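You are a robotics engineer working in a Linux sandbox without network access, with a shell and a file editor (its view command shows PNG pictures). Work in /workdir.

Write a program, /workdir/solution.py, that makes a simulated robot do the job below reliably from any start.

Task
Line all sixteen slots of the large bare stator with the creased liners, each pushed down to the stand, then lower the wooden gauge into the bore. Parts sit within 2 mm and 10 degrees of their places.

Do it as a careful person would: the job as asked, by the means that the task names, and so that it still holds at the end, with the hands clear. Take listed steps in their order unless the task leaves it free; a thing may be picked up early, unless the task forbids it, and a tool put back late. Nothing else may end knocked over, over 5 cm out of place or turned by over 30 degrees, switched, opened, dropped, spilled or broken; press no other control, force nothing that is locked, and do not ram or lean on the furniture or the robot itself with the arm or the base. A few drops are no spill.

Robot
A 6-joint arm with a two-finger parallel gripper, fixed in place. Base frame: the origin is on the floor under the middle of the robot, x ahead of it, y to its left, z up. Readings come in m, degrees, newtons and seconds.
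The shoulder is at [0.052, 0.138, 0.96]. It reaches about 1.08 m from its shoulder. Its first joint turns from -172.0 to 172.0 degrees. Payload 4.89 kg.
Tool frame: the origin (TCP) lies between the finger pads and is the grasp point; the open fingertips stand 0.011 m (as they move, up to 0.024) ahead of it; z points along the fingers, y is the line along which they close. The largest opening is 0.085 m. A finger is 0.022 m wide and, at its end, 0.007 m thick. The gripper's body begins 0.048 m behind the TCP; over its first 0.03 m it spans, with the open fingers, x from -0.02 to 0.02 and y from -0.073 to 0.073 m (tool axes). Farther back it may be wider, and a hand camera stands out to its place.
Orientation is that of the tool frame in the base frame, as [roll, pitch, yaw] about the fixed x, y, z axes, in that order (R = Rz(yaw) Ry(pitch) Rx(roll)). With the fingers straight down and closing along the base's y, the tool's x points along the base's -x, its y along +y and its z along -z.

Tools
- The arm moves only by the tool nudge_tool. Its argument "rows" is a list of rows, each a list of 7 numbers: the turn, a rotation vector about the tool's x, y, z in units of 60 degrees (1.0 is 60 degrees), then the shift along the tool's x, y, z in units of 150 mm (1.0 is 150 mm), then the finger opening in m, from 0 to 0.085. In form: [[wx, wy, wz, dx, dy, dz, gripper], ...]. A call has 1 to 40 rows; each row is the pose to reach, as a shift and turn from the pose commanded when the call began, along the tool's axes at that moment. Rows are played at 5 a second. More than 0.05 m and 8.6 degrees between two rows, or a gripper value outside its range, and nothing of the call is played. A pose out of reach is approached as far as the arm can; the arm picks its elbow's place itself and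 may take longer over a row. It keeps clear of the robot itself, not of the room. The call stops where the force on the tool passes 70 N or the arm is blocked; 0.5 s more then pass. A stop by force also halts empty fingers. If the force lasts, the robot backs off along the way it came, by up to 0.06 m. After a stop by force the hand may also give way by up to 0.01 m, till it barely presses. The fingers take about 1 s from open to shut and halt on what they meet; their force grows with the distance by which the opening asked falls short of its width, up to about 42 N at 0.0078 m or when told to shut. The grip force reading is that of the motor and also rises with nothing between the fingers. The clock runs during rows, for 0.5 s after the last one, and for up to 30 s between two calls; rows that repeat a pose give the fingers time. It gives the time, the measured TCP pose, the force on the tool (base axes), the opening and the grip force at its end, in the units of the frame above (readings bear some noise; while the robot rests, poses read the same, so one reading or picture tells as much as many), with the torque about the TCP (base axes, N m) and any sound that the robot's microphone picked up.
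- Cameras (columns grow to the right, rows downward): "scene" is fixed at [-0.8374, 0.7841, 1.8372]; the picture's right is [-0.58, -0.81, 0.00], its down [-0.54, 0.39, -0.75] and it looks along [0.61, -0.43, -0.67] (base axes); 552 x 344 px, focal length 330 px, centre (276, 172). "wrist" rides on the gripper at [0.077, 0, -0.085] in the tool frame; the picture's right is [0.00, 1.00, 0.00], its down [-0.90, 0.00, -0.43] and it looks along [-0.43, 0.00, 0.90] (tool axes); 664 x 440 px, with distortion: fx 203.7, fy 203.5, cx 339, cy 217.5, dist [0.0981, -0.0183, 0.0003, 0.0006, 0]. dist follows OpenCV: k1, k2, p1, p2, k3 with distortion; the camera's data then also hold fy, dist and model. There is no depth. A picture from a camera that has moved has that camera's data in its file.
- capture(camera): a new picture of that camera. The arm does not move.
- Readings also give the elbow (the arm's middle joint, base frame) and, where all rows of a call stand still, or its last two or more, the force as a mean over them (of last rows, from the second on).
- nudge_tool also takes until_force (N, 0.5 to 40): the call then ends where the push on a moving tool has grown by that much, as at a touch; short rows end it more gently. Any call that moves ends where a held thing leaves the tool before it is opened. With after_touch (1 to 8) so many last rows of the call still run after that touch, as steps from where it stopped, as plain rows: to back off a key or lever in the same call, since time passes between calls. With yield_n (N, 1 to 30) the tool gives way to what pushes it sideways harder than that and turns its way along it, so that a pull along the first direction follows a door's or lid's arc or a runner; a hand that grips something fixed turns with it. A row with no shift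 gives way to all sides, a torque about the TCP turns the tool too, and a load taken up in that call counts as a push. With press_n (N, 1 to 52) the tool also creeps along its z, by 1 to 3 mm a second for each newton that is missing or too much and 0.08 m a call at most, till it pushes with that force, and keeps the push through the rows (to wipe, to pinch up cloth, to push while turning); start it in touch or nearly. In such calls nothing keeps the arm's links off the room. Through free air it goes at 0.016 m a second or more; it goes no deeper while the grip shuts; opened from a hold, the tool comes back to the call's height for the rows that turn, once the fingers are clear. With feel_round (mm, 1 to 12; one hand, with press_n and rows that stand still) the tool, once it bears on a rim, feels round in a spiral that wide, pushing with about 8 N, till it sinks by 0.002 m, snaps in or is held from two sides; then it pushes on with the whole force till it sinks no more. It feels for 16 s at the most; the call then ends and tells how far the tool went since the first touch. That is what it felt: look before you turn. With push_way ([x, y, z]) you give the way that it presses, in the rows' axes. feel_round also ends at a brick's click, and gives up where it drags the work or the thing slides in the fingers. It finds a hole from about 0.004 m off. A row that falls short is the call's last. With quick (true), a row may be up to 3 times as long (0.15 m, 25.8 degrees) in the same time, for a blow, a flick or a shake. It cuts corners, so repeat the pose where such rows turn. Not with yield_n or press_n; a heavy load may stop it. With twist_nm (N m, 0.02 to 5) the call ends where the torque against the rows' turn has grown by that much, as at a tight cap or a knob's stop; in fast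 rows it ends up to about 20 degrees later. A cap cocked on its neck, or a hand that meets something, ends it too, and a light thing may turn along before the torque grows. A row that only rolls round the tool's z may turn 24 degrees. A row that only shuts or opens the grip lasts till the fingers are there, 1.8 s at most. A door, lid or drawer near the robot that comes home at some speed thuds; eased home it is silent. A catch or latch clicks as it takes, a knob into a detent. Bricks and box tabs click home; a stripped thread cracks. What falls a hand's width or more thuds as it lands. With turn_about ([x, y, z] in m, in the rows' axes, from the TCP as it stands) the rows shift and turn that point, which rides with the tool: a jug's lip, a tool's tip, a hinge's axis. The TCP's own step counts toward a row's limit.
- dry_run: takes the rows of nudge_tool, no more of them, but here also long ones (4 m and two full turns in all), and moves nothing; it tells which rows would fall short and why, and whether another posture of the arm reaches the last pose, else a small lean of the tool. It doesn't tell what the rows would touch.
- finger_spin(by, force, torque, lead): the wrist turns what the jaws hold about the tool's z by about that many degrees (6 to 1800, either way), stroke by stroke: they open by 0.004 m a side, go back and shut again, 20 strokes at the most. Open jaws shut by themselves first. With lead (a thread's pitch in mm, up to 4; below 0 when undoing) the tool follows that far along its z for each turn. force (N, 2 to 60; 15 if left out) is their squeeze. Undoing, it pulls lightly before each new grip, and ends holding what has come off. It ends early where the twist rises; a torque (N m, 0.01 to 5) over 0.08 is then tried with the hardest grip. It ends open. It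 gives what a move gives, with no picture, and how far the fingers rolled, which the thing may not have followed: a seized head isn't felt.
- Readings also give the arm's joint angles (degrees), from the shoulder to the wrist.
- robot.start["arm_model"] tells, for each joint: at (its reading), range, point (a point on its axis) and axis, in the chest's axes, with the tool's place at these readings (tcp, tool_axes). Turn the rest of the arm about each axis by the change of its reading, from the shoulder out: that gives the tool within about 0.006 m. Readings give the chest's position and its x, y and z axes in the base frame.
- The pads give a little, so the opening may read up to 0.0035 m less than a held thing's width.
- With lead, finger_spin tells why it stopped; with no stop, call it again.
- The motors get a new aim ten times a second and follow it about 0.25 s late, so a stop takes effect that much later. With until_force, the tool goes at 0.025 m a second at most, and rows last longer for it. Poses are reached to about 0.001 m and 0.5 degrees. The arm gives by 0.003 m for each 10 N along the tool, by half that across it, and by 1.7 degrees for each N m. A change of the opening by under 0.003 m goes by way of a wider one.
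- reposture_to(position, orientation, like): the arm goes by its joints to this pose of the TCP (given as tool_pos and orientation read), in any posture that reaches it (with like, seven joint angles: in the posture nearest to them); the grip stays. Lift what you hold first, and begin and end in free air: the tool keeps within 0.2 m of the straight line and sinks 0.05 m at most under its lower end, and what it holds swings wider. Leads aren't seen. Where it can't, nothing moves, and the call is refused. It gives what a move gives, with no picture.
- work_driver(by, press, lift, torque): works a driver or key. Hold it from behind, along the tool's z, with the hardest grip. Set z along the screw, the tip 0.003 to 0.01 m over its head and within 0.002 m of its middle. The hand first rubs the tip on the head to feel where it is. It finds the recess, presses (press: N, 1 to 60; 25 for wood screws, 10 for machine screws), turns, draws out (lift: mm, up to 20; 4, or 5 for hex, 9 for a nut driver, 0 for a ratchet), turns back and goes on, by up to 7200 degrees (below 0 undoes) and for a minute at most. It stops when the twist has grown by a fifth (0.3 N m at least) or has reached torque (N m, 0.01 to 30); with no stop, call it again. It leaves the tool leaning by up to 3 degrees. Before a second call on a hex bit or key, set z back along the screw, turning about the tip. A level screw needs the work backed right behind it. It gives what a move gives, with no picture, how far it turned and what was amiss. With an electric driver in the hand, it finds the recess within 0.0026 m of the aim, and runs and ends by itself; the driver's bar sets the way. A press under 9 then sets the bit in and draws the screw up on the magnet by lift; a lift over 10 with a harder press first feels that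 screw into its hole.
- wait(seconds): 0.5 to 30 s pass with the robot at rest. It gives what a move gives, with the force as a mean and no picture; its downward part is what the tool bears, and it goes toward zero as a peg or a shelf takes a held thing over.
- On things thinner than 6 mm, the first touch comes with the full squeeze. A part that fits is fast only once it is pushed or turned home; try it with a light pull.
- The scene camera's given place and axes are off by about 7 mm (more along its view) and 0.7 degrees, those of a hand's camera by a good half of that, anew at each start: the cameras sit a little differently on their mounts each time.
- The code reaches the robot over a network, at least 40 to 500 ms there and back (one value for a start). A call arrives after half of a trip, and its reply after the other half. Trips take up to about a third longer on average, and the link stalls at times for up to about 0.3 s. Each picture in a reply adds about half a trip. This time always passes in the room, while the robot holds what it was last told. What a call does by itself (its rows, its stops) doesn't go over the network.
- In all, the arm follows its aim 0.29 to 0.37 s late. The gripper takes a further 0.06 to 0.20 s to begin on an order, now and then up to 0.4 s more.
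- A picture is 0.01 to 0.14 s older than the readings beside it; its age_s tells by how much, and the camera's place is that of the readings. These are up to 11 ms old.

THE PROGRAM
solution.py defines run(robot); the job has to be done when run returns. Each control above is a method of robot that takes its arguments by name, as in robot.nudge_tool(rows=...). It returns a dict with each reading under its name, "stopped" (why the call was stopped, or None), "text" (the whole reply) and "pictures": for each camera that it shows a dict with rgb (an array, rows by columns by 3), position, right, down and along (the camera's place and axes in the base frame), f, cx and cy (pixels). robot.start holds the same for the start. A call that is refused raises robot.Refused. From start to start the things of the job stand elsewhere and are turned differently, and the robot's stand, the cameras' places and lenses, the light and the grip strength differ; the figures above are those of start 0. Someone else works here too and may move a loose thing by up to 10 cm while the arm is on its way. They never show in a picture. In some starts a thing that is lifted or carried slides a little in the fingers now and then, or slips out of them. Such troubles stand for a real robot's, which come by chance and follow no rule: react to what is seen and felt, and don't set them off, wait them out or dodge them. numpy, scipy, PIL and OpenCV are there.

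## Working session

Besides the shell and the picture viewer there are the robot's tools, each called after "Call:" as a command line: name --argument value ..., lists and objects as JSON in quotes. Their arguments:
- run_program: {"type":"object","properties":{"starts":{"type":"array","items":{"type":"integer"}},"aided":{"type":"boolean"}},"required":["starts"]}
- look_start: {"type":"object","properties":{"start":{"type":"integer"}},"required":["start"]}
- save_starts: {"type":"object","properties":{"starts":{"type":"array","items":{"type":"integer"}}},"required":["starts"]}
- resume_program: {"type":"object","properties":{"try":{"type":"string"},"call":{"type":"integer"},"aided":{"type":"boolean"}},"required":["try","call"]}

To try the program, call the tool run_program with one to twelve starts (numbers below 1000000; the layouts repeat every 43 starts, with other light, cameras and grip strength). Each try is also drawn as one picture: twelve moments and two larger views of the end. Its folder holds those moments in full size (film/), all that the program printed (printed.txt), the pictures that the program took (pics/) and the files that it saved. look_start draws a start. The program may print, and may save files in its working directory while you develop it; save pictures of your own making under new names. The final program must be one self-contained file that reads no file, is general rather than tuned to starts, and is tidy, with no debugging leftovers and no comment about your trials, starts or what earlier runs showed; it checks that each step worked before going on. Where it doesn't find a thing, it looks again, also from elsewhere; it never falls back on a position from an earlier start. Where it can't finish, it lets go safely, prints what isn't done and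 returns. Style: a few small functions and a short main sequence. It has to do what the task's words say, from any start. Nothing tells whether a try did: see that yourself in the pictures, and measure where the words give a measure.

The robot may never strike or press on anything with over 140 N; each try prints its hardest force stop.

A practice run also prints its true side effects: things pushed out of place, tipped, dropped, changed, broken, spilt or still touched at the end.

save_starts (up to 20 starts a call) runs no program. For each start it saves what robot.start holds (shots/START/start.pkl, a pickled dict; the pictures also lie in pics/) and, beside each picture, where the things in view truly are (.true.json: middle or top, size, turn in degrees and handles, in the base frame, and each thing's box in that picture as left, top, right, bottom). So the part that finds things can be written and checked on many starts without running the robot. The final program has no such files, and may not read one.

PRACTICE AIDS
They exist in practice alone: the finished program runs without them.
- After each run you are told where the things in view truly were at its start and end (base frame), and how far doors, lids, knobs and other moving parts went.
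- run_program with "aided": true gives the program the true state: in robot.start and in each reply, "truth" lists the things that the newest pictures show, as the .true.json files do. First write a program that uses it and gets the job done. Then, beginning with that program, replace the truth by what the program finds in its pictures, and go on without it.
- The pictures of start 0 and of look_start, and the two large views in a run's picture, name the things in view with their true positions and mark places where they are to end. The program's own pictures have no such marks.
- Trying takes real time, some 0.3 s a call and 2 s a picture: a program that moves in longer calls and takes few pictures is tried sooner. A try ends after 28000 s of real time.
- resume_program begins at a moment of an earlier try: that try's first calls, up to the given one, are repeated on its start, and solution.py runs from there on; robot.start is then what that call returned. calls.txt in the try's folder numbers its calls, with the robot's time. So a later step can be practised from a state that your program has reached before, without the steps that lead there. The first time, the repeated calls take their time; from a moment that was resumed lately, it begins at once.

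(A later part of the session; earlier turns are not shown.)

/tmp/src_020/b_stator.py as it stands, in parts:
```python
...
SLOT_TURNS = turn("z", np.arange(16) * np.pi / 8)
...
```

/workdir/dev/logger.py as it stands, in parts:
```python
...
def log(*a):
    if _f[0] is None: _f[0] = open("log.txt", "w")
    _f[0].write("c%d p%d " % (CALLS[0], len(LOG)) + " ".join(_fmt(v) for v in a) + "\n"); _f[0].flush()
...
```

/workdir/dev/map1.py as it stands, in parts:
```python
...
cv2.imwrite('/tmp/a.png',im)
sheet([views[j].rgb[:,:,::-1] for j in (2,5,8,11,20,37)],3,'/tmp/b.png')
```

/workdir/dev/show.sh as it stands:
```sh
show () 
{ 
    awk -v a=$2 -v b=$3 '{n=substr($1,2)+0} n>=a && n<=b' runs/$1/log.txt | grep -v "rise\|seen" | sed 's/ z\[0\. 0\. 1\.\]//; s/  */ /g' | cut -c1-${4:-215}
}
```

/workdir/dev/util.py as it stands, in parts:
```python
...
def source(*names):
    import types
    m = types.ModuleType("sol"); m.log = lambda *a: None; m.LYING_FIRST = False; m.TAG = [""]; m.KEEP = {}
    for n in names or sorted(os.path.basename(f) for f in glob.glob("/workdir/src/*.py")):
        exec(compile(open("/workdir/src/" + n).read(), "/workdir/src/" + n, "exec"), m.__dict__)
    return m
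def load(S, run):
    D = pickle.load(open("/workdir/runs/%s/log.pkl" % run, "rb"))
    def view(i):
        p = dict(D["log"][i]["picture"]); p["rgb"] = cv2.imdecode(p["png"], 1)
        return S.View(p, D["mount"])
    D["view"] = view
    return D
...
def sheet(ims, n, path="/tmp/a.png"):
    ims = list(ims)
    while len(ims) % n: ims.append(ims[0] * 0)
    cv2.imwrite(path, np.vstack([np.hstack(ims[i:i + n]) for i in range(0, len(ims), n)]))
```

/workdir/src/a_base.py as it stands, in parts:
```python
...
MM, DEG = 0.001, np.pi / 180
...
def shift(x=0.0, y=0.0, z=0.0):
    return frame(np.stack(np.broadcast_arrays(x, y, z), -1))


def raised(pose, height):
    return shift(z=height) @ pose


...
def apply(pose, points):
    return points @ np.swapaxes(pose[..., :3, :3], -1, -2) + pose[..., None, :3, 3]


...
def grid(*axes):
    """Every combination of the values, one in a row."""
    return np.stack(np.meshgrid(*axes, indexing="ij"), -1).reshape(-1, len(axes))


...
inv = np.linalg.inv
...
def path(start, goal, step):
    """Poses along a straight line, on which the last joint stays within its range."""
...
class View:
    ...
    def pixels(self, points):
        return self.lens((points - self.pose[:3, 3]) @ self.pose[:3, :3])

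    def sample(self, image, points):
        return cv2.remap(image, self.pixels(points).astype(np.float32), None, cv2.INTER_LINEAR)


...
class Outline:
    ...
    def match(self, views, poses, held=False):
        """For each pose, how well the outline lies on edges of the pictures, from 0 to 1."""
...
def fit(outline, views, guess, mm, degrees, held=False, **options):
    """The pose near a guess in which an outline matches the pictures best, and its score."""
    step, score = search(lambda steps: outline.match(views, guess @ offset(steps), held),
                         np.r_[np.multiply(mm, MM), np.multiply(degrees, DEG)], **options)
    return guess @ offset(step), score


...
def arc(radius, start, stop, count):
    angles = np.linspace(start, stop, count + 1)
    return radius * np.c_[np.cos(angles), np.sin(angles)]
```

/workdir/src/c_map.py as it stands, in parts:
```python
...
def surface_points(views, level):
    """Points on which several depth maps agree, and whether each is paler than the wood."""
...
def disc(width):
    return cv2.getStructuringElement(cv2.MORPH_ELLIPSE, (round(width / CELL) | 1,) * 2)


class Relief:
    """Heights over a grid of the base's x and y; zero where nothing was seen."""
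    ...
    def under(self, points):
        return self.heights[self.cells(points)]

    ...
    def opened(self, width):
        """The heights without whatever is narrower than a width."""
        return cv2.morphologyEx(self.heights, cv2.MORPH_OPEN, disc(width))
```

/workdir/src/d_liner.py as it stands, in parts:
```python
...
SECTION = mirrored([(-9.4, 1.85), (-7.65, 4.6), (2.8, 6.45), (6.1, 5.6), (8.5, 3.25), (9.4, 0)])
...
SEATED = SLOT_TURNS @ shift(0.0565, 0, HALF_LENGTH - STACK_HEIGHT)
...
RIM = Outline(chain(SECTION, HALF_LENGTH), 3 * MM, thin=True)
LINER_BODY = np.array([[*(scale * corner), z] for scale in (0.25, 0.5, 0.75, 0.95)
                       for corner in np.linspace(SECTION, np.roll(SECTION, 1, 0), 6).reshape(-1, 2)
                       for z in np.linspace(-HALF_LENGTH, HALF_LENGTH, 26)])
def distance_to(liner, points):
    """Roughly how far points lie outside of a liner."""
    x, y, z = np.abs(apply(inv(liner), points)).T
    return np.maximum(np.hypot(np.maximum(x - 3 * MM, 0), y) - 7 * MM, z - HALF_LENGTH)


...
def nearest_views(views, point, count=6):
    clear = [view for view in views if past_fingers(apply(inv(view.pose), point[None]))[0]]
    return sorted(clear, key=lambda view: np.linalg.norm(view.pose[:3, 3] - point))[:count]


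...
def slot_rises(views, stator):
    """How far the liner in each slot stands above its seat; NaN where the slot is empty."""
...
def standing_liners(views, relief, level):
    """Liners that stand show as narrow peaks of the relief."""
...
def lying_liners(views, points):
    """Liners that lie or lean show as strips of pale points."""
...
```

View /tmp/a.png

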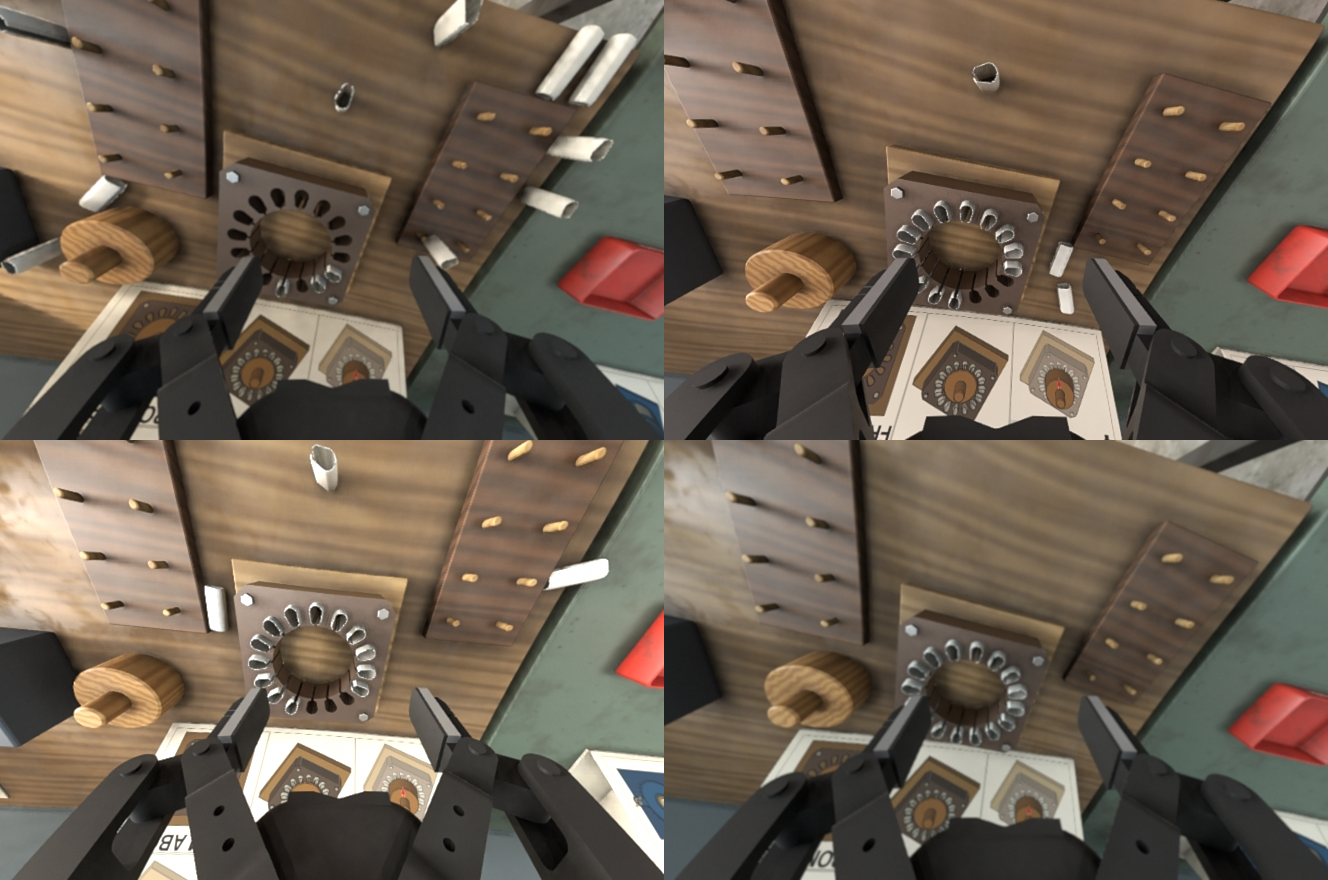

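```bash
cd /workdir/dev; cat > slot2.py <<'E'
from util import *
import re
S=source(); globals().update({k:v for k,v in S.__dict__.items() if not k.startswith('__') and k not in('load','truth','sheet','source')})
out=[]
for r in sys.argv[2:]:
    D=load(S,r); st=D['stator']; txt=open('/workdir/runs/%s/log.txt'%r).read().split('\n')
    lined=[(int(l.split()[0][1:]),int(l.split()[3])) for l in txt if ' LINED ' in l]
    idx=[i for i,l in enumerate(D['log']) if l['tag']=='survey']
    groups=[idx[k:k+45] for k in range(0,len(idx),45)][:4]
    groups+=[list(range(int(l.split()[1][1:])-4,int(l.split()[1][1:]))) for l in txt if ' CHECK ' in l][:1]
    for g in groups:
        V=[D['view'](i) for i in g]; call=D['log'][g[0]]['call']; tr={s for c,s in lined if c<call}
        grey={id(v):np.float32(v.rgb[...,2]) for v in V}
        steps=shift(*grid([-0.7, 0, 0.7], [-0.5, 0, 0.5], np.arange(-4, 42, 2)).T * MM)
        for k,slot in enumerate(st@SEATED):
            near = nearest_views(V, slot[:3, 3], 8)
            guess = slot @ steps[RIM.match(near, slot @ steps).argmax()]
            rim, score = fit(RIM, near, guess, [0.5, 0.5, 1], [0, 0, 2], count=80, rounds=5)
            # brightness inside the mouth against the face beside it
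            mouth=apply(slot,np.c_[np.r_[SECTION*0.7,SECTION*0.35],np.full(2*len(SECTION),0.016)])
            face=apply(st@SLOT_TURNS[k],np.c_[arc(0.071,-0.2,0.2,8),np.zeros(9)])
            faces=apply(st,np.c_[arc(0.071,0,2*np.pi,64),np.zeros(65)])
            m=np.array([v.sample(grey[id(v)],mouth[None])[0] for v in near]); f=np.array([v.sample(grey[id(v)],face[None])[0] for v in near]); fs=np.array([v.sample(grey[id(v)],faces[None])[0] for v in near])
            out.append((r,len(g),call,k,k in tr,score,(rim[2,3]-slot[2,3])*1000,m,f,fs))
    pickle.dump(out,open(sys.argv[1],'wb'))
E
(python3 slot2.py /tmp/s1.pkl 031_start104 031_start106 031_start108 031_start120 031_start121 031_start94 031_start97 031_start98 > /tmp/s1.log 2>&1 &) ; time python3 slot2.py /tmp/s2.pkl 026_start50 026_start69 026_start88 025_start45 025_start47 020_start46 020_start51 020_start65 020_start77 018_start21 018_start26 018_start2 018_start27; cat /tmp/s1.log
```

```text
real	0m45.979s
user	0m43.301s
sys	0m1.846s
```

```bash
cd /workdir/dev; sleep 10; cat > slot3.py <<'E'
from util import *
O=pickle.load(open('/tmp/s1.pkl','rb'))+pickle.load(open('/tmp/s2.pkl','rb'))
from itertools import groupby
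def feats(o):
    m,f,fs=o[7:]
    return o[5], np.median(m)/np.median(f), np.median(np.percentile(m,75,axis=1))/np.median(f), np.median(np.percentile(m,75,axis=1))/np.median(fs), np.median(np.mean(m,axis=1)/np.median(f,axis=1))
for key,g in groupby(O,key=lambda o:o[:3]):
    g=list(g); F=np.array([feats(o) for o in g]); t=np.array([o[4] for o in g]); r=np.array([o[6] for o in g])
    print(key[0][:12].ljust(12),key[1],str(key[2]).ljust(5),str(t.sum()).ljust(2),'empty max',F[~t].max(0) if (~t).any() else '', 'rise %.0f'%r[~t].max() if (~t).any() else '','| lined min',F[t].min(0) if t.any() else '', 'rise %.1f..%.1f'%(r[t].min(),r[t].max()) if t.any() else '')
E
python3 slot3.py
```

```text
031_start104 45 25    0  empty max [0.74 0.23 0.41 0.46 0.27] rise -7 | lined min  
031_start104 45 204   3  empty max [0.73 0.21 0.34 0.42 0.25] rise -7 | lined min [0.54 0.79 1.12 1.07 0.92] rise 0.3..0.4
031_start104 45 366   3  empty max [0.73 0.2  0.3  0.31 0.22] rise -7 | lined min [0.54 0.65 1.27 1.26 0.92] rise 0.8..1.9
031_start104 45 973   4  empty max [0.73 0.22 0.31 0.33 0.24] rise -7 | lined min [0.54 0.6  1.01 1.03 0.8 ] rise 1.3..1.7
031_start106 45 25    0  empty max [0.73 0.27 0.47 0.53 0.31] rise -6 | lined min  
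031_start106 4 623   16 empty max   | lined min [0.63 0.27 0.37 0.56 0.39] rise -2.4..0.1
031_start108 45 25    0  empty max [0.76 0.31 0.42 0.46 0.31] rise -7 | lined min  
031_start108 45 159   1  empty max [0.77 0.76 0.91 0.97 0.61] rise 0 | lined min [0.77 1.19 1.79 1.52 1.32] rise 0.5..0.5
031_start108 4 618   15 empty max [0.8  0.47 0.62 0.61 0.73] rise -2 | lined min [0.73 0.27 0.33 0.44 0.36] rise -2.2..-0.1
031_start120 45 25    0  empty max [0.73 0.29 0.47 0.52 0.3 ] rise -7 | lined min  
031_start120 4 573   16 empty max   | lined min [0.77 0.3  0.4  0.4  0.42] rise -2.8..-0.3
031_start121 45 25    0  empty max [0.78 0.27 0.51 0.55 0.32] rise -7 | lined min  
031_start121 45 1535  13 empty max [0.79 0.18 0.21 0.23 0.2 ] rise -7 | lined min [0.73 0.54 0.9  0.99 0.64] rise 0.2..1.3
031_start121 45 3048  13 empty max [0.78 0.19 0.21 0.22 0.2 ] rise -7 | lined min [0.73 0.54 0.9  1.04 0.6 ] rise 0.2..0.7
031_start121 45 4556  14 empty max [0.78 0.17 0.18 0.18 0.16] rise -8 | lined min [0.73 0.6  0.92 1.02 0.72] rise -0.1..0.5
031_start121 4 4721  16 empty max   | lined min [0.74 0.28 0.4  0.45 0.39] rise -4.0..-0.5
031_start94  45 25    0  empty max [0.71 0.29 0.5  0.54 0.32] rise -6 | lined min  
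031_start94  45 345   7  empty max [0.7  0.27 0.47 0.51 0.29] rise -6 | lined min [0.56 0.92 1.16 1.11 0.9 ] rise -0.0..2.1
031_start94  45 477   8  empty max [0.69 0.23 0.38 0.42 0.25] rise -6 | lined min [0.55 0.85 1.12 1.16 0.9 ] rise 0.4..2.1
031_start94  45 839   15 empty max [0.67 0.16 0.25 0.26 0.18] rise -7 | lined min [0.57 0.7  0.97 1.03 0.76] rise 0.4..2.3
031_start94  4 1006  16 empty max   | lined min [0.6  0.32 0.42 0.55 0.39] rise -4.2..0.0
031_start97  45 25    0  empty max [0.75 0.24 0.4  0.43 0.27] rise -7 | lined min  
031_start97  45 1571  13 empty max [0.74 0.22 0.27 0.28 0.25] rise -8 | lined min [0.75 0.55 0.78 0.94 0.51] rise -0.0..0.6
031_start97  4 1813  16 empty max   | lined min [0.74 0.32 0.45 0.52 0.48] rise -2.8..-2.0
031_start98  45 25    0  empty max [0.71 0.3  0.59 0.65 0.35] rise -7 | lined min  
031_start98  45 528   15 empty max [0.69 0.15 0.24 0.26 0.2 ] rise -7 | lined min [0.71 0.75 1.04 0.92 0.84] rise -0.0..1.7
031_start98  4 670   16 empty max   | lined min [0.69 0.35 0.45 0.55 0.5 ] rise -2.6..-0.1
026_start50  45 25    0  empty max [0.69 0.27 0.38 0.38 0.26] rise -6 | lined min  
026_start50  45 311   7  empty max [0.7  0.22 0.37 0.45 0.32] rise -6 | lined min [0.61 0.68 0.92 1.04 0.58] rise 0.2..1.5
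026_start50  45 682   16 empty max   | lined min [0.61 0.63 0.91 1.01 0.58] rise 0.2..2.3
026_start50  45 775   16 empty max   | lined min [0.6  0.69 0.94 1.09 0.57] rise 0.5..2.3
026_start50  4 672   16 empty max   | lined min [0.62 0.27 0.41 0.64 0.35] rise -2.4..1.6
026_start69  45 25    0  empty max [0.74 0.19 0.33 0.38 0.25] rise -7 | lined min  
026_start69  4 588   16 empty max   | lined min [0.72 0.26 0.37 0.38 0.4 ] rise -2.7..-1.2
026_start88  45 25    0  empty max [0.7  0.23 0.33 0.38 0.29] rise -7 | lined min  
026_start88  45 493   14 empty max [0.69 0.12 0.18 0.17 0.14] rise -7 | lined min [0.6  0.64 0.94 1.21 0.66] rise -0.5..1.9
026_start88  45 602   14 empty max [0.69 0.11 0.16 0.16 0.13] rise -7 | lined min [0.6  0.67 0.96 1.2  0.7 ] rise 0.1..2.0
026_start88  45 709   14 empty max [0.68 0.13 0.17 0.17 0.14] rise -7 | lined min [0.6  0.62 0.92 1.07 0.69] rise -0.2..1.8
026_start88  4 1636  16 empty max   | lined min [0.6  0.3  0.45 0.53 0.43] rise -2.3..0.1
025_start45  45 25    0  empty max [0.72 0.23 0.32 0.32 0.26] rise -7 | lined min  
025_start45  45 448   8  empty max [0.71 3.52 3.78 3.53 2.87] rise -3 | lined min [0.68 0.44 0.75 1.06 0.46] rise -0.3..0.6
025_start45  45 808   13 empty max [0.72 0.1  0.16 0.14 0.14] rise -7 | lined min [0.66 0.62 0.88 1.09 0.63] rise -0.0..1.3
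025_start45  45 910   13 empty max [0.71 0.11 0.16 0.16 0.13] rise -7 | lined min [0.67 0.52 0.8  1.02 0.47] rise -0.4..1.5
025_start47  45 25    0  empty max [0.76 0.19 0.31 0.35 0.24] rise -7 | lined min  
025_start47  45 462   11 empty max [0.73 1.72 2.12 2.04 1.63] rise 32 | lined min [0.76 0.44 0.63 0.82 0.52] rise -0.6..0.3
025_start47  45 629   12 empty max [0.74 0.83 0.91 2.45 0.75] rise 20 | lined min [0.25 0.36 0.64 0.84 0.47] rise -0.5..34.5
025_start47  45 827   13 empty max [0.7  0.13 0.16 0.17 0.14] rise -7 | lined min [0.75 0.36 0.59 0.8  0.45] rise -0.6..0.2
020_start46  45 25    0  empty max [0.7  0.28 0.41 0.51 0.28] rise -6 | lined min  
020_start46  45 420   12 empty max [0.7  0.11 0.17 0.16 0.15] rise -7 | lined min [0.64 0.51 0.91 0.97 0.47] rise 0.2..1.8
020_start46  45 569   14 empty max [0.72 0.08 0.12 0.13 0.11] rise -7 | lined min [0.64 0.6  0.84 1.1  0.55] rise 0.3..2.0
020_start46  4 736   16 empty max   | lined min [0.62 0.23 0.31 0.5  0.32] rise -2.6..1.6
020_start51  45 25    0  empty max [0.73 0.3  0.36 0.39 0.31] rise -7 | lined min  
020_start51  45 205   3  empty max [0.74 0.32 0.4  0.39 0.32] rise -7 | lined min [0.74 0.64 1.06 1.11 0.76] rise 0.4..0.5
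020_start51  45 488   10 empty max [0.72 0.14 0.23 0.22 0.19] rise -7 | lined min [0.72 0.5  0.68 0.92 0.53] rise -0.2..0.6
020_start51  45 666   12 empty max [0.72 0.13 0.21 0.2  0.18] rise -8 | lined min [0.72 0.49 0.99 1.03 0.62] rise 0.1..0.6
020_start51  4 1001  16 empty max   | lined min [0.73 0.27 0.37 0.52 0.38] rise -2.6..-0.2
020_start65  45 25    0  empty max [0.72 0.22 0.3  0.34 0.25] rise -7 | lined min  
020_start65  4 537   16 empty max   | lined min [0.7  0.33 0.46 0.5  0.46] rise -2.5..-0.6
020_start77  45 25    0  empty max [0.74 0.28 0.37 0.4  0.3 ] rise -7 | lined min  
020_start77  45 468   14 empty max [0.74 0.14 0.21 0.2  0.18] rise -7 | lined min [0.72 0.6  0.89 1.09 0.52] rise 0.1..1.4
020_start77  45 623   15 empty max [0.71 0.13 0.19 0.18 0.16] rise -7 | lined min [0.73 0.58 0.94 1.13 0.63] rise -0.0..0.9
020_start77  45 728   15 empty max [0.74 0.12 0.18 0.18 0.15] rise -7 | lined min [0.72 0.65 0.96 1.1  0.65] rise 0.1..0.9
020_start77  4 868   16 empty max   | lined min [0.72 0.3  0.47 0.54 0.42] rise -2.2..0.2
018_start21  45 25    0  empty max [0.7  0.24 0.29 0.3  0.25] rise -7 | lined min  
018_start21  4 597   16 empty max   | lined min [0.61 0.31 0.45 0.57 0.45] rise -2.5..-0.1
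018_start26  45 25    0  empty max [0.71 0.25 0.41 0.47 0.28] rise -7 | lined min  
018_start26  45 398   11 empty max [0.73 0.12 0.18 0.18 0.14] rise -7 | lined min [0.64 0.7  1.11 1.12 0.79] rise 0.1..1.5
018_start26  4 779   16 empty max   | lined min [0.65 0.31 0.43 0.52 0.42] rise -2.5..-0.1
018_start2   45 25    0  empty max [0.71 0.27 0.35 0.4  0.29] rise -7 | lined min  
018_start2   45 489   14 empty max [0.73 0.08 0.13 0.15 0.13] rise -8 | lined min [0.7  0.54 0.76 1.04 0.4 ] rise -0.1..0.9
018_start2   45 582   14 empty max [0.73 0.08 0.11 0.12 0.11] rise -7 | lined min [0.69 0.57 0.77 1.04 0.5 ] rise -0.3..0.5
018_start2   45 675   14 empty max [0.72 0.09 0.17 0.18 0.14] rise -8 | lined min [0.68 0.44 0.7  1.05 0.38] rise -0.1..0.6
018_start27  45 25    0  empty max [0.74 0.3  0.42 0.39 0.3 ] rise -7 | lined min  
018_start27  45 414   14 empty max [0.73 0.12 0.17 0.18 0.16] rise -8 | lined min [0.75 0.52 0.78 1.   0.49] rise 0.2..1.2
018_start27  4 550   16 empty max   | lined min [0.73 0.28 0.35 0.49 0.39] rise -2.6..-0.2/workdir/dev/slot3.py:6: RuntimeWarning: divide by zero encountered in divide
  return o[5], np.median(m)/np.median(f), np.median(np.percentile(m,75,axis=1))/np.median(f), np.median(np.percentile(m,75,axis=1))/np.median(fs), np.median(np.mean(m,axis=1)/np.median(f,axis=1))
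```

```bash
cd /workdir/dev; cat > seen1.py <<'E'
from util import *
import re
S=source(); globals().update({k:v for k,v in S.__dict__.items() if not k.startswith('__') and k not in('load','truth','sheet','source')})
num=lambda s:np.array([float(x) for x in re.findall(r'-?\d+\.?\d*',s)])
ims=[]
for r in sys.argv[1:]:
    D=load(S,r); st=D['stator']; txt=open('/workdir/runs/%s/log.txt'%r).read().split('\n'); done=[]
    for l in txt:
        if ' seen <' not in l: continue
        p=int(l.split()[1][1:]); v=num(l.split('seen')[1]); pos=v[:3]/1000; z=v[3:6]; sc=v[-1]
        loc=apply(inv(st),pos[None])[0]
        if not 0.47<sc<0.64: continue
        if max(abs(loc[0]),abs(loc[1]))<0.075 and abs(z[2])>0.99: continue
        if any(np.linalg.norm(pos-q)<0.008 and abs(sc-s)<0.05 for q,s in done): continue
        done.append((pos,sc))
        V=[D['view'](i) for i in range(p-45,p)]; w=nearest_views(V,pos)
        if not w: continue
        w=w[0]; c=w.pixels(pos[None])[0]
        im=cv2.getRectSubPix(np.ascontiguousarray(w.rgb[:,:,::-1]),(80,80),(float(c[0]),float(c[1]))); im=cv2.resize(im,(150,150),interpolation=cv2.INTER_CUBIC)
        cv2.putText(im,'%s %.2f %s'%(r.split('t')[-1],sc,'U' if abs(z[2])>0.99 else 'L'),(2,12),0,0.45,(0,255,0),1); cv2.putText(im,'%d %d %d'%tuple(loc*1000),(2,145),0,0.45,(0,255,0),1)
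        ims.append((abs(z[2])>0.99,sc,im))
ims.sort(key=lambda k:k[:2]); print(len(ims))
sheet([k[2] for k in ims],10)
E
python3 seen1.py 031_start104 031_start106 031_start108 031_start120 031_start121 031_start94 031_start97 031_start98 026_start50 026_start69 026_start88 025_start45 025_start47 020_start46 020_start51 020_start65 020_start77 018_start21 018_start26 018_start2 018_start27
```

```text
34
```

View /tmp/a.png

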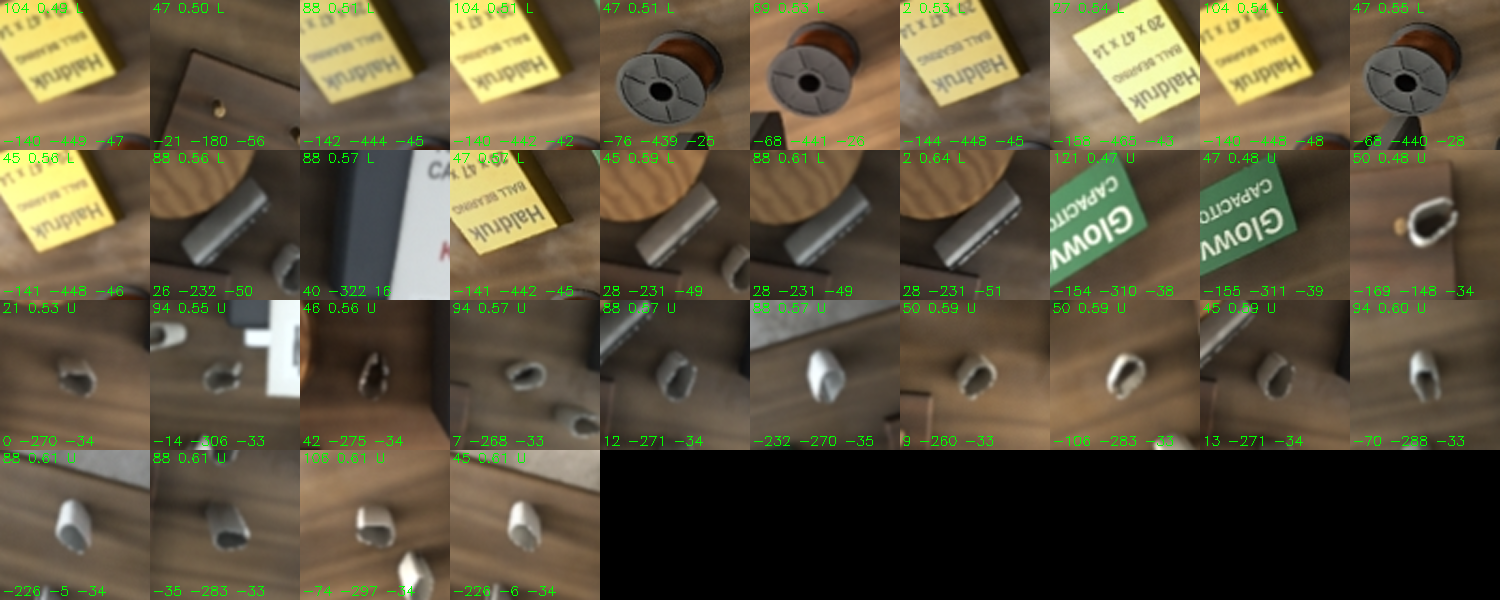

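```bash
cd /workdir; . dev/show.sh; show 031_start94 138 205 230; echo; for k in stood closer; do echo $k; grep -h " $k " runs/0[23]*/log.txt runs/018*/log.txt | grep -v gauge | awk '{print $4}' | sort -n | head -22 | tr '\n' ' '; echo; done; grep -h "gauge closer\|gauge <" runs/0[23]*/log.txt | awk '{print $NF}' | sort -n | tr '\n' ' '
```

```text
c141 p61 closer 0.659 <[-0.3 0. 0.1] x[ 1. -0.06 0. ]>
c141 p61 rim <[340.8 865.7 765.4] x[-0.87 -0.5 0. ]>
c149 p61 pick [-0.03 0.51 -0.56] width 19.800 19.338 34.600 <[ 2.1 0.2 34.1] z[-0.21 0. -0.98] x[ 0.26 0.97 -0.05]>
c152 p62 in hand 0.498 moved 4.137 [-0.64 -0.18 0. ] [ 0.51 4.14 -2.48] w 19.800 <[ 3.5 0.2 33.9] z[-0.28 0. -0.96] x[ 0.25 0.97 -0.07]>
c153 p62 hover [-0.09 0.33 3.87]
c154 p62 insert [0. 0.] [ 0.6 -0.17 -0.22] 20.432 [-0.500 0.200 0.700]
c156 p63 in hand 0.492 moved 2.091 [-0.6 -0.28 0. ] [ 0.32 -2. -2.22] w 19.800 <[ 1.3 0.2 33.7] z[-0.28 0. -0.96] x[ 0.25 0.97 -0.07]>
c157 p63 hover [0.15 0.41 3.48]
c158 p63 insert [0. 0.] [ 0.37 -0.21 0.3 ] 19.613 [0.100 0.600 1.200]
c160 p64 in hand 0.503 moved 5.887 [ 1.66 -0.04 0. ] [0.51 4.23 0.17] w 19.800 <[ 4.5 0.2 33.8] z[-0.35 0. -0.94] x[ 0.24 0.97 -0.09]>
c164 p64 hover [0.22 0.6 3.76]
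c165 p64 insert [1.4 0. ] [ 0.76 1.11 -0.49] 19.428 [-0.500 0.700 0.900]
c167 p65 in hand 0.531 moved 2.349 [-0.52 -0.52 0. ] [ 0.45 -2.48 -1.71] w 19.800 <[ 2.1 0.2 33.8] z[-0.35 0. -0.94] x[ 0.24 0.97 -0.09]>
c168 p65 hover [0.12 0.01 3.24]
c169 p65 insert [-1.4 0. ] [-0.41 -1.31 0.39] 19.543 [0.400 -0.200 0.200]
c171 p66 in hand 0.542 moved 0.000 [ 1.61 -0.41 0. ] [ 0.36 -1.86 -1.69] w 19.800 <[ 2.1 0.2 33.6] z[-0.35 0. -0.94] x[ 0.24 0.97 -0.09]>
c172 p66 hover [-0.08 0.41 4.19]
c173 p66 insert [0. 1.4] [ 1.69 -0.21 0.65] 18.898 [0.600 -1.200 0.900]
c175 p67 in hand 0.522 moved 0.000 [ 0.78 -0.18 0. ] [ 0.16 -2.1 -2.59] w 19.800 <[ 2.3 0.2 34.2] z[-0.35 0. -0.94] x[ 0.24 0.97 -0.09]>
c176 p67 hover [0.35 0.02 3.8 ]
c177 p67 insert [ 0. -1.4] [-1.61 -0.11 -0.14] 19.480 [0.100 0.800 0.800]
c179 p68 in hand 0.542 moved 0.000 [ 1.23 -0.48 0. ] [ 0.12 -3.02 -1.24] w 19.800 <[ 2.2 0.2 34. ] z[-0.35 0. -0.94] x[ 0.24 0.97 -0.09]>
c181 p69 in hand 0.499 moved 6.171 [ 1.27 -0.4 0. ] [-0.14 -6.17 -2.69] w 19.800 <[ 0.1 0.2 34.1] z[-0.25 0. -0.97] x[ 0.25 0.97 -0.06]>
c183 p69 put 0.815 <[221.4 589.3 764.8] x[-0.97 0.26 0. ]> tool <[217.5 581.9 797.9] z[ 0.12 0.21 -0.97] x[-0.49 -0.84 -0.25]> 2.270
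c190 p71 stood 0.691 <[-0.5 -0.7 0.8] x[1. 0. 0.]>
c190 p71 job <[211.7 791. 781.2] x[-0.69 -0.72 0. ]> cost 0.147 kind None tool <[211.8 791.2 815.2] z[-0. -0. -1.] x[ 0.88 -0.48 -0. ]>
c195 p73 closer 0.714 <[-0.3 0.5 0.6] x[ 1. -0.03 0. ]>
c195 p73 rim <[211.8 791.3 779.4] x[-0.74 -0.68 0. ]>
c200 p73 pick [-0.08 -0.29 0.24] width 19.400 19.338 34.900 <[ 0. 0.2 33.7] z[ 0. 0. -1.] x[-0.26 0.97 -0. ]>
c204 p74 in hand 0.521 moved 0.000 [0.18 0.08 0. ] [ 0.13 1.34 -3.19] w 19.400 <[ 0. 0.2 33.7] z[ 0. 0. -1.] x[-0.26 0.97 -0. ]>
c205 p74 hover [-0.42 0.36 3.77]

stood
0.337 0.487 0.659 0.663 0.663 0.664 0.664 0.664 0.665 0.666 0.667 0.667 0.668 0.669 0.669 0.669 0.669 0.670 0.670 0.670 0.671 0.671 
closer
0.131 0.495 0.517 0.559 0.565 0.585 0.603 0.611 0.611 0.618 0.621 0.621 0.624 0.626 0.628 0.630 0.631 0.631 0.631 0.633 0.633 0.635 
0.341 0.351 0.532 0.544 0.568 0.570 0.572 0.573 0.574 0.575 0.578 0.581 0.590 0.591 0.594 0.595 0.603 0.604 0.609 0.612 0.617 0.618 0.619 0.620 0.624 0.626 0.627 0.628 0.632 0.634 0.636 0.637 0.637 0.642 0.643 0.644 0.649 0.663 0.664 0.666 0.676 0.679 
```

```bash
cd /workdir; . dev/show.sh; show 031_start106 290 375 230; show 031_start108 600 660 230 | grep -i "gauge\|reply"; show 031_start94 1105 1150 230 | grep -i "gauge\|reply"
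```

```text
c293 p79 pick [ 0.01 -0.03 -0.05] width 19.500 19.500 30.000 <[ 0.1 -0. 33.8] z[-0. 0. -1.] x[ 0. -1. -0.]>
c297 p80 in hand 0.584 moved 0.000 [-0.77 -0.58 0. ] [0.12 0.84 1.45] w 19.500 <[ 0.1 -0. 33.8] z[-0. 0. -1.] x[ 0. -1. -0.]>
c301 p81 in hand 0.579 moved 0.000 [-1.32 -0.65 0. ] [ 0.08 0.55 -0.32] w 19.500 <[ 0.1 -0. 33.8] z[-0. 0. -1.] x[ 0. -1. -0.]>
c303 p81 put 0.100 <[278.2 596. 764.9] x[ 0.87 -0.5 0. ]> tool <[278.3 595.9 798.7] z[-0. 0. -1.] x[-0.5 -0.87 -0. ]> -2.397
c310 p83 stood 0.724 <[-1. 0.2 2.2] x[ 1. -0.03 0. ]>
c310 p83 job <[277.4 596.7 767.1] x[ 0.85 -0.52 0. ]> cost 0.042 kind None tool <[277.3 596.9 801.1] z[-0. 0. -1.] x[-0.72 -0.69 0. ]>
c315 p85 closer 0.710 <[-0.6 0. 0.6] x[ 1. -0.07 0. ]>
c315 p85 rim <[277.2 596.8 766.5] x[ 0.85 -0.53 0. ]>
c321 p85 pick [-1.03 0.38 0.15] width 19.600 19.338 29.100 <[ 1. -0.2 33.6] z[-0. 0. -1.] x[-0.26 -0.97 -0. ]>
c325 p86 in hand 0.513 moved 32.520 [ 4.12 -0.14 0. ] [ 0.57 -3.09 30.76] w 17.800 <[ 2.8 -0.2 33.6] z[-0. 0. -1.] x[-0.72 -0.7 -0. ]>
c329 p86 hover [-0.61 0.4 3.4 ]
c330 p86 insert [0. 0.] [0.14 0.3 0.4 ] 22.000 [0.400 0.200 -0.100]
c332 p87 in hand 0.634 moved 8.502 [ 3.53 -0.33 0. ] [ 0.43 -4.97 1.68] w 17.800 <[ 4.7 -0.2 34.2] z[ 0.09 0. -1. ] x[-0.71 -0.7 -0.06]>
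c333 p87 hover [ 0.31 -0.14 3.66]
c335 p87 wedged 3.938 -0.126
c337 p87 insert [0. 0.] [ -1.28 -0.46 -21.89] 21.807 [0.100 -0.200 -0.400]
c341 p87 push True -0.054
c342 p87 LINED 4 8
c342 p87 job <[305.3 532.2 766.8] x[ 0.33 -0.95 0. ]> cost 0.154 kind None tool <[305.3 532.2 800.8] z[-0. 0. -1.] x[-0.95 -0.33 0. ]>
c347 p89 closer 0.669 <[-0.8 -0.4 0.8] x[ 1. -0.03 0. ]>
c347 p89 rim <[305.3 532.3 765.3] x[ 0.33 -0.95 0. ]>
c353 p89 pick [-0.24 -0.61 0.65] width 19.600 19.500 29.700 <[ 0.2 -0. 33.2] z[ 0. 0. -1.] x[ 0. -1. -0.]>
c356 p90 in hand 0.596 moved 0.000 [-0.46 -0.39 0. ] [ 0.17 0.87 -1.86] w 19.600 <[ 0.2 -0. 33.2] z[ 0. 0. -1.] x[ 0. -1. -0.]>
c357 p90 hover [-0.11 0.07 4.2 ]
c359 p90 insert [0. 0.] [ -0.1 -0.14 -21.9 ] 22.000 [0.900 0.700 -0.300]
c363 p90 push True 0.046
c364 p90 LINED 13 9
c364 p90 job <[225.2 549.2 766.7] x[0.3 0.95 0. ]> cost 0.175 kind None tool <[225.2 549.2 800.7] z[ 0. 0. -1.] x[-0.95 0.3 0. ]>
c369 p92 closer 0.638 <[-0.7 0.2 0.6] x[1. 0.02 0. ]>
c369 p92 rim <[225.2 548.8 765. ] x[0.28 0.96 0. ]>
c624 p163 gauge <[538.7 586.8 815.3] x[1. 0. 0.]> 0.632
c633 p167 gauge closer <[539.2 587.7 814.6] x[1. 0. 0.]> 0.649
c636 p167 gauge grip 0.028 <[ 0.2 -0.5 -0.2] z[ 0. -0. -1.] x[ 1. -0. 0.]>
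c639 p168 gauge in hand 0.555 [-3.92 0. 2.41] 2.159
c644 p168 gauge insert [ 0.33 -0.28 37.93]
c645 p168 reply: stopped in row 5: it sank and bears again, or is held from two sides; the commanded pose is now the measured one | []
c645 p168 gauge insert [ 1.63 3.62 -1.87]
c655 p172 gauge closer <[369.5 645.1 833.2] x[1. 0. 0.]> 0.676
c1114 p337 gauge <[535.7 636.3 815.3] x[1. 0. 0.]> 0.544
c1123 p341 gauge closer <[535.8 636.8 816. ] x[1. 0. 0.]> 0.570
c1126 p341 gauge grip 0.028 <[-0.4 -0.2 -0.2] z[ 0. -0. -1.] x[1. 0. 0.]>
c1130 p342 gauge in hand 0.490 [0.94 0. 0.36] -0.041
c1132 p342 gauge insert [ 0.35 0.45 39.83]
c1133 p342 reply: stopped in row 5: it sank and bears again, or is held from two sides; the commanded pose is now the measured one | []
c1133 p342 gauge insert [-0.15 -0.95 1.73]
c1143 p346 gauge closer <[370.7 714.8 833.5] x[1. 0. 0.]> 0.574
```

```bash
cd /workdir/dev; cat > det5.py <<'E'
from util import *
S=source(); globals().update({k:v for k,v in S.__dict__.items() if not k.startswith('__') and k not in('load','truth','sheet','source')})
out=[]
for a in sys.argv[2:]:
    r,k=a.split(':'); k=int(k); D=load(S,r); idx=[i for i,l in enumerate(D['log']) if l['tag']=='survey'][45*k:45*k+45]; V=[D['view'](i) for i in idx]; st=D['stator']; level=st[2,3]-0.061
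    f='/tmp/p_%s_%d.pkl'%(r,k)
    if not os.path.exists(f): pickle.dump(surface_points(V,level),open(f,'wb'))
    P,pale=pickle.load(open(f,'rb'))
    x,y,_=apply(inv(st),P).T; within=(x<0.145)&(abs(y)<0.5); got=[]
    for holes in (0,0.012):
        for pose,score in standing_liners(V,Relief(st[:3,3],P[within],holes),level):
            if score<0.38 or any(distance_to(o,pose[None,:3,3])<0 for o in got): continue
            near=np.linalg.norm(P-pose[:3,3],axis=1)<0.05
            out.append((a,apply(inv(st),pose[None,:3,3])[0],score,pose,P[near],pale[near]))
            if score>0.6: got.append(pose)
        for l in got: within&=distance_to(l,P)>0.004
    pickle.dump(out,open(sys.argv[1],'wb'))
E
(python3 det5.py /tmp/d1.pkl 031_start104:0 031_start104:1 031_start106:0 031_start121:0 031_start121:2 031_start94:0 031_start97:0 031_start98:0  > /tmp/s1.log 2>&1 &) ; time python3 det5.py /tmp/d2.pkl 026_start50:0 026_start88:0 025_start45:0 025_start47:0 025_start47:1 020_start46:0 018_start21:0 018_start26:0; cat /tmp/s1.log; sleep 15
cat > det6.py <<'E'
from util import *
S=source(); globals().update({k:v for k,v in S.__dict__.items() if not k.startswith('__') and k not in('load','truth','sheet','source')})
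O=pickle.load(open('/tmp/d1.pkl','rb'))+pickle.load(open('/tmp/d2.pkl','rb')); R=[]
for a,loc,score,pose,P,pale in O:
    up=P[:,2]>pose[2,3]-0.005; g=distance_to(pose,P[up])
    fr=(abs(g-0.0065)<0.0025).sum()/max((g<0.009).sum(),1)
    R.append((score-0.4*fr,score,fr,(g<0.004).sum(),pale[up][g<0.004].mean() if (g<0.004).any() else 0,a,loc*1000))
R.sort(key=lambda r:r[0])
for r in R:
    if r[0]>0.33 and (r[0]<0.58 or r[2]>0.2): print('%.2f raw %.2f fr %.2f n %4d pale %.2f'%r[:5],r[5],r[6].round(), 'STATOR' if abs(r[6][:2]).max()<76 else '')
E
python3 det6.py
```

```text
0.33 raw 0.41 fr 0.19 n   75 pale 0.68 031_start104:1 [ 118. -319.  -12.] 
0.34 raw 0.47 fr 0.31 n  349 pale 0.64 025_start47:0 [-155. -311.  -38.] 
0.35 raw 0.47 fr 0.31 n  352 pale 0.65 025_start47:0 [-155. -311.  -39.] 
0.38 raw 0.46 fr 0.18 n   84 pale 0.00 018_start21:0 [-76. 481. -42.] 
0.40 raw 0.45 fr 0.12 n   81 pale 0.00 018_start21:0 [-77. 481. -41.] 
0.53 raw 0.53 fr 0.00 n  361 pale 0.21 018_start21:0 [  -1. -270.  -34.] 
0.53 raw 0.53 fr 0.00 n  361 pale 0.21 018_start21:0 [  -1. -270.  -34.] 
0.56 raw 0.56 fr 0.00 n  141 pale 0.04 020_start46:0 [  43. -275.  -34.] 
0.56 raw 0.56 fr 0.00 n  141 pale 0.04 020_start46:0 [  43. -275.  -34.] 
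0.57 raw 0.57 fr 0.00 n  118 pale 0.08 026_start88:0 [  12. -271.  -34.] 
0.57 raw 0.57 fr 0.00 n  118 pale 0.08 026_start88:0 [  12. -271.  -34.] 
0.57 raw 0.57 fr 0.00 n  118 pale 0.08 026_start88:0 [  12. -271.  -34.] 
0.57 raw 0.57 fr 0.00 n  144 pale 0.60 026_start88:0 [-233. -270.  -36.] 
0.57 raw 0.57 fr 0.00 n  162 pale 0.58 026_start88:0 [-233. -271.  -36.] 
0.57 raw 0.57 fr 0.00 n  162 pale 0.58 026_start88:0 [-233. -271.  -36.] 
0.57 raw 0.57 fr 0.00 n  162 pale 0.58 026_start88:0 [-233. -271.  -36.] 
real	5m4.109s
user	4m43.719s
sys	0m15.569s
```

```bash
cd /workdir/dev; cat > det7.py <<'E'
from util import *
S=source(); globals().update({k:v for k,v in S.__dict__.items() if not k.startswith('__') and k not in('load','truth','sheet','source')})
O=pickle.load(open('/tmp/d1.pkl','rb'))+pickle.load(open('/tmp/d2.pkl','rb'))
out=[]
for a in sys.argv[2:]:
    r,k=a.split(':'); k=int(k); D=load(S,r); idx=[i for i,l in enumerate(D['log']) if l['tag']=='survey'][45*k:45*k+45]; V=[D['view'](i) for i in idx]; st=D['stator']; level=st[2,3]-0.061
    P,pale=pickle.load(open('/tmp/p_%s_%d.pkl'%(r,k),'rb'))
    x,y,_=apply(inv(st),P).T; within=(x<0.145)&(abs(y)<0.5)
    rises=slot_rises(V,st)
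    for l in [o[3] for o in O if o[0]==a and o[2]>0.52 and abs(o[1][:2]).max()>0.076]+list(raised(st@SEATED,rises)[~np.isnan(rises)]): within&=distance_to(l,P)>0.004
    points = P[within & pale & (P[:, 2] > level + 5 * MM)]
    whites = Relief(st[:3, 3], points)
    whites.heights = cv2.dilate(whites.opened(0.03), disc(0.03))
    for pose,score in islice(lying_liners(V, points[points[:, 2] > whites.under(points) + 4 * MM]),12):
        if score<0.42: continue
        near=(np.linalg.norm(P-pose[:3,3],axis=1)<0.06)&within
        w=nearest_views(V,pose[:3,3])[0]; c=w.pixels(pose[None,:3,3])[0]
        im=cv2.getRectSubPix(np.ascontiguousarray(w.rgb[:,:,::-1]),(80,80),(float(c[0]),float(c[1]))); im=cv2.resize(im,(150,150),interpolation=cv2.INTER_CUBIC)
        out.append((a,apply(inv(st),pose[None,:3,3])[0],score,pose,P[near],pale[near],level,im))
    pickle.dump(out,open(sys.argv[1],'wb'))
E
(python3 det7.py /tmp/e1.pkl 031_start104:0 031_start104:1 031_start106:0 031_start121:0 031_start121:2 031_start94:0 031_start97:0 031_start98:0  > /tmp/s1.log 2>&1 &) ; time python3 det7.py /tmp/e2.pkl 026_start50:0 026_start88:0 025_start45:0 025_start47:0 025_start47:1 020_start46:0 018_start21:0 018_start26:0; cat /tmp/s1.log; sleep 10
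cat > det8.py <<'E'
from util import *
S=source(); globals().update({k:v for k,v in S.__dict__.items() if not k.startswith('__') and k not in('load','truth','sheet','source')})
O=pickle.load(open('/tmp/e1.pkl','rb'))+pickle.load(open('/tmp/e2.pkl','rb')); R=[]
for a,loc,score,pose,P,pale,level,im in O:
    g=distance_to(pose,P); f=lambda m:(abs(g[m]-0.0065)<0.0025).sum()/max((g[m]<0.009).sum(),1)
    fp=f(pale&(P[:,2]>level+0.005)); fa=f(P[:,2]>apply(pose,LINER_BODY)[:,2].min()+0.005)
    im=im.copy(); cv2.putText(im,'%s %.2f'%(a.split('t')[-1],score),(2,12),0,0.45,(0,255,0),1); cv2.putText(im,'p%.2f a%.2f n%d'%(fp,fa,(pale&(g<0.003)).sum()),(2,145),0,0.45,(0,255,0),1)
    if score-0.4*fp>0.38: R.append((score-0.4*fp,im))
R.sort(key=lambda r:r[0]); print(len(R)); sheet([r[1] for r in R],10)
E
python3 det8.py
```

```text
Shell command timed out.
Tool interaction exceeded 880.0 seconds.
```

View /tmp/a.png

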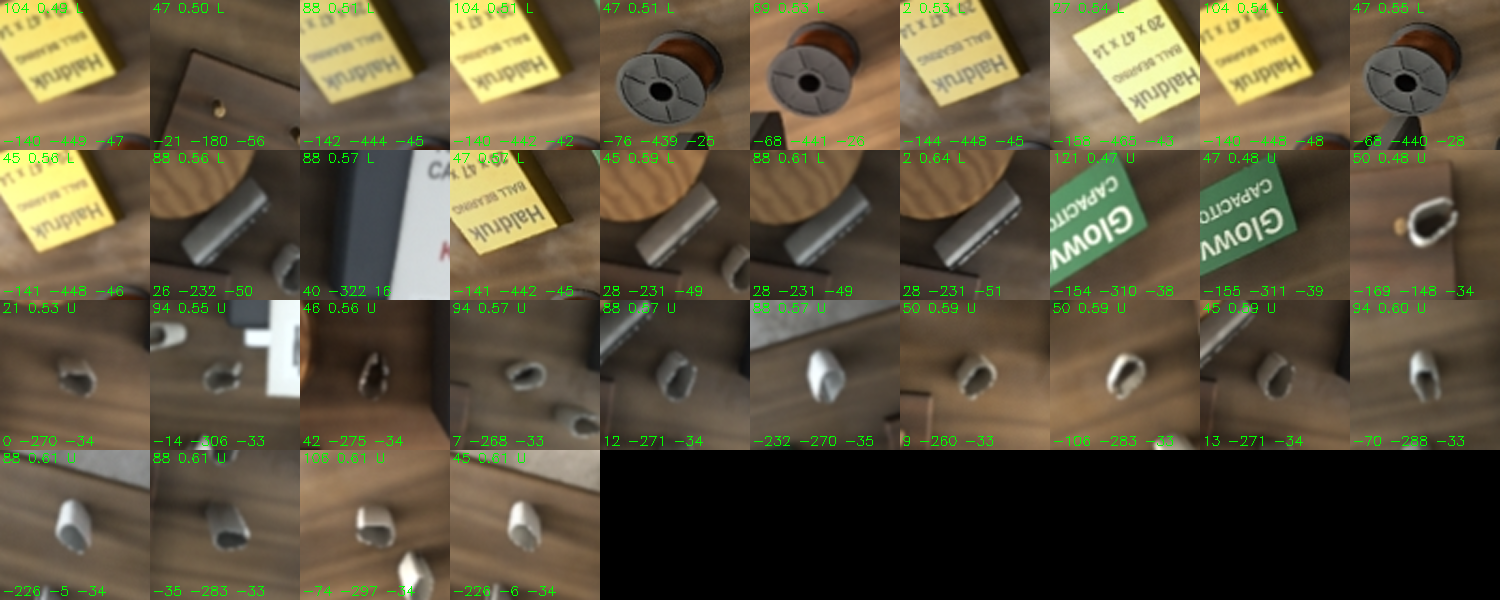

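```bash

```

```text
(no output)
```

```bash
ps aux | grep "det[78]" | head; free -m; ls -la /tmp/e1.pkl /tmp/e2.pkl /tmp/p_*.pkl; cat /tmp/s1.log
```

```text
               total        used        free      shared  buff/cache   available
Mem:            3984         297        3765          13          93        3687
Swap:              0           0           0
-rw-r--r-- 1 agent agent 2888453 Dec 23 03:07 /tmp/e1.pkl
-rw-r--r-- 1 agent agent 2832213 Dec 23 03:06 /tmp/e2.pkl
-rw-r--r-- 1 agent agent 9032648 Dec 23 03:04 /tmp/p_018_start21_0.pkl
-rw-r--r-- 1 agent agent 8619023 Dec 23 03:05 /tmp/p_018_start26_0.pkl
-rw-r--r-- 1 agent agent 9439173 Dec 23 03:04 /tmp/p_020_start46_0.pkl
-rw-r--r-- 1 agent agent 9190898 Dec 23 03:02 /tmp/p_025_start45_0.pkl
-rw-r--r-- 1 agent agent 9270523 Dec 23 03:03 /tmp/p_025_start47_0.pkl
-rw-r--r-- 1 agent agent 9034848 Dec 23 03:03 /tmp/p_025_start47_1.pkl
-rw-r--r-- 1 agent agent 8898573 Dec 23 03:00 /tmp/p_026_start50_0.pkl
-rw-r--r-- 1 agent agent 8328023 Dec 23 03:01 /tmp/p_026_start88_0.pkl
-rw-r--r-- 1 agent agent 9572823 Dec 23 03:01 /tmp/p_031_start104_0.pkl
-rw-r--r-- 1 agent agent 9501673 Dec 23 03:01 /tmp/p_031_start104_1.pkl
-rw-r--r-- 1 agent agent 9584698 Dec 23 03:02 /tmp/p_031_start106_0.pkl
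```

```bash
cd /workdir/dev; ls -la det8.py; cat > det8.py <<'E'
from util import *
S=source(); globals().update({k:v for k,v in S.__dict__.items() if not k.startswith('__') and k not in('load','truth','sheet','source')})
O=pickle.load(open('/tmp/e1.pkl','rb'))+pickle.load(open('/tmp/e2.pkl','rb')); R=[]
print(sorted({o[0] for o in O}))
for a,loc,score,pose,P,pale,level,im in O:
    g=distance_to(pose,P); f=lambda m:(abs(g[m]-0.0065)<0.0025).sum()/max((g[m]<0.009).sum(),1)
    fp=f(pale&(P[:,2]>level+0.005)); fa=f(P[:,2]>apply(pose,LINER_BODY)[:,2].min()+0.005)
    im=im.copy(); cv2.putText(im,'%s %.2f'%(a.split('t')[-1],score),(2,12),0,0.45,(0,255,0),1); cv2.putText(im,'p%.2f a%.2f n%d'%(fp,fa,(pale&(g<0.003)).sum()),(2,145),0,0.45,(0,255,0),1)
    if score-0.4*fp>0.38: R.append((score-0.4*fp,im))
R.sort(key=lambda r:r[0]); print(len(R)); sheet([r[1] for r in R],10,'/tmp/b.png')
E
timeout 100 python3 det8.py
```

```text
['025_start45:0', '026_start50:0', '026_start88:0', '031_start104:0', '031_start104:1', '031_start106:0']
21
ls: cannot access 'det8.py': No such file or directory
```

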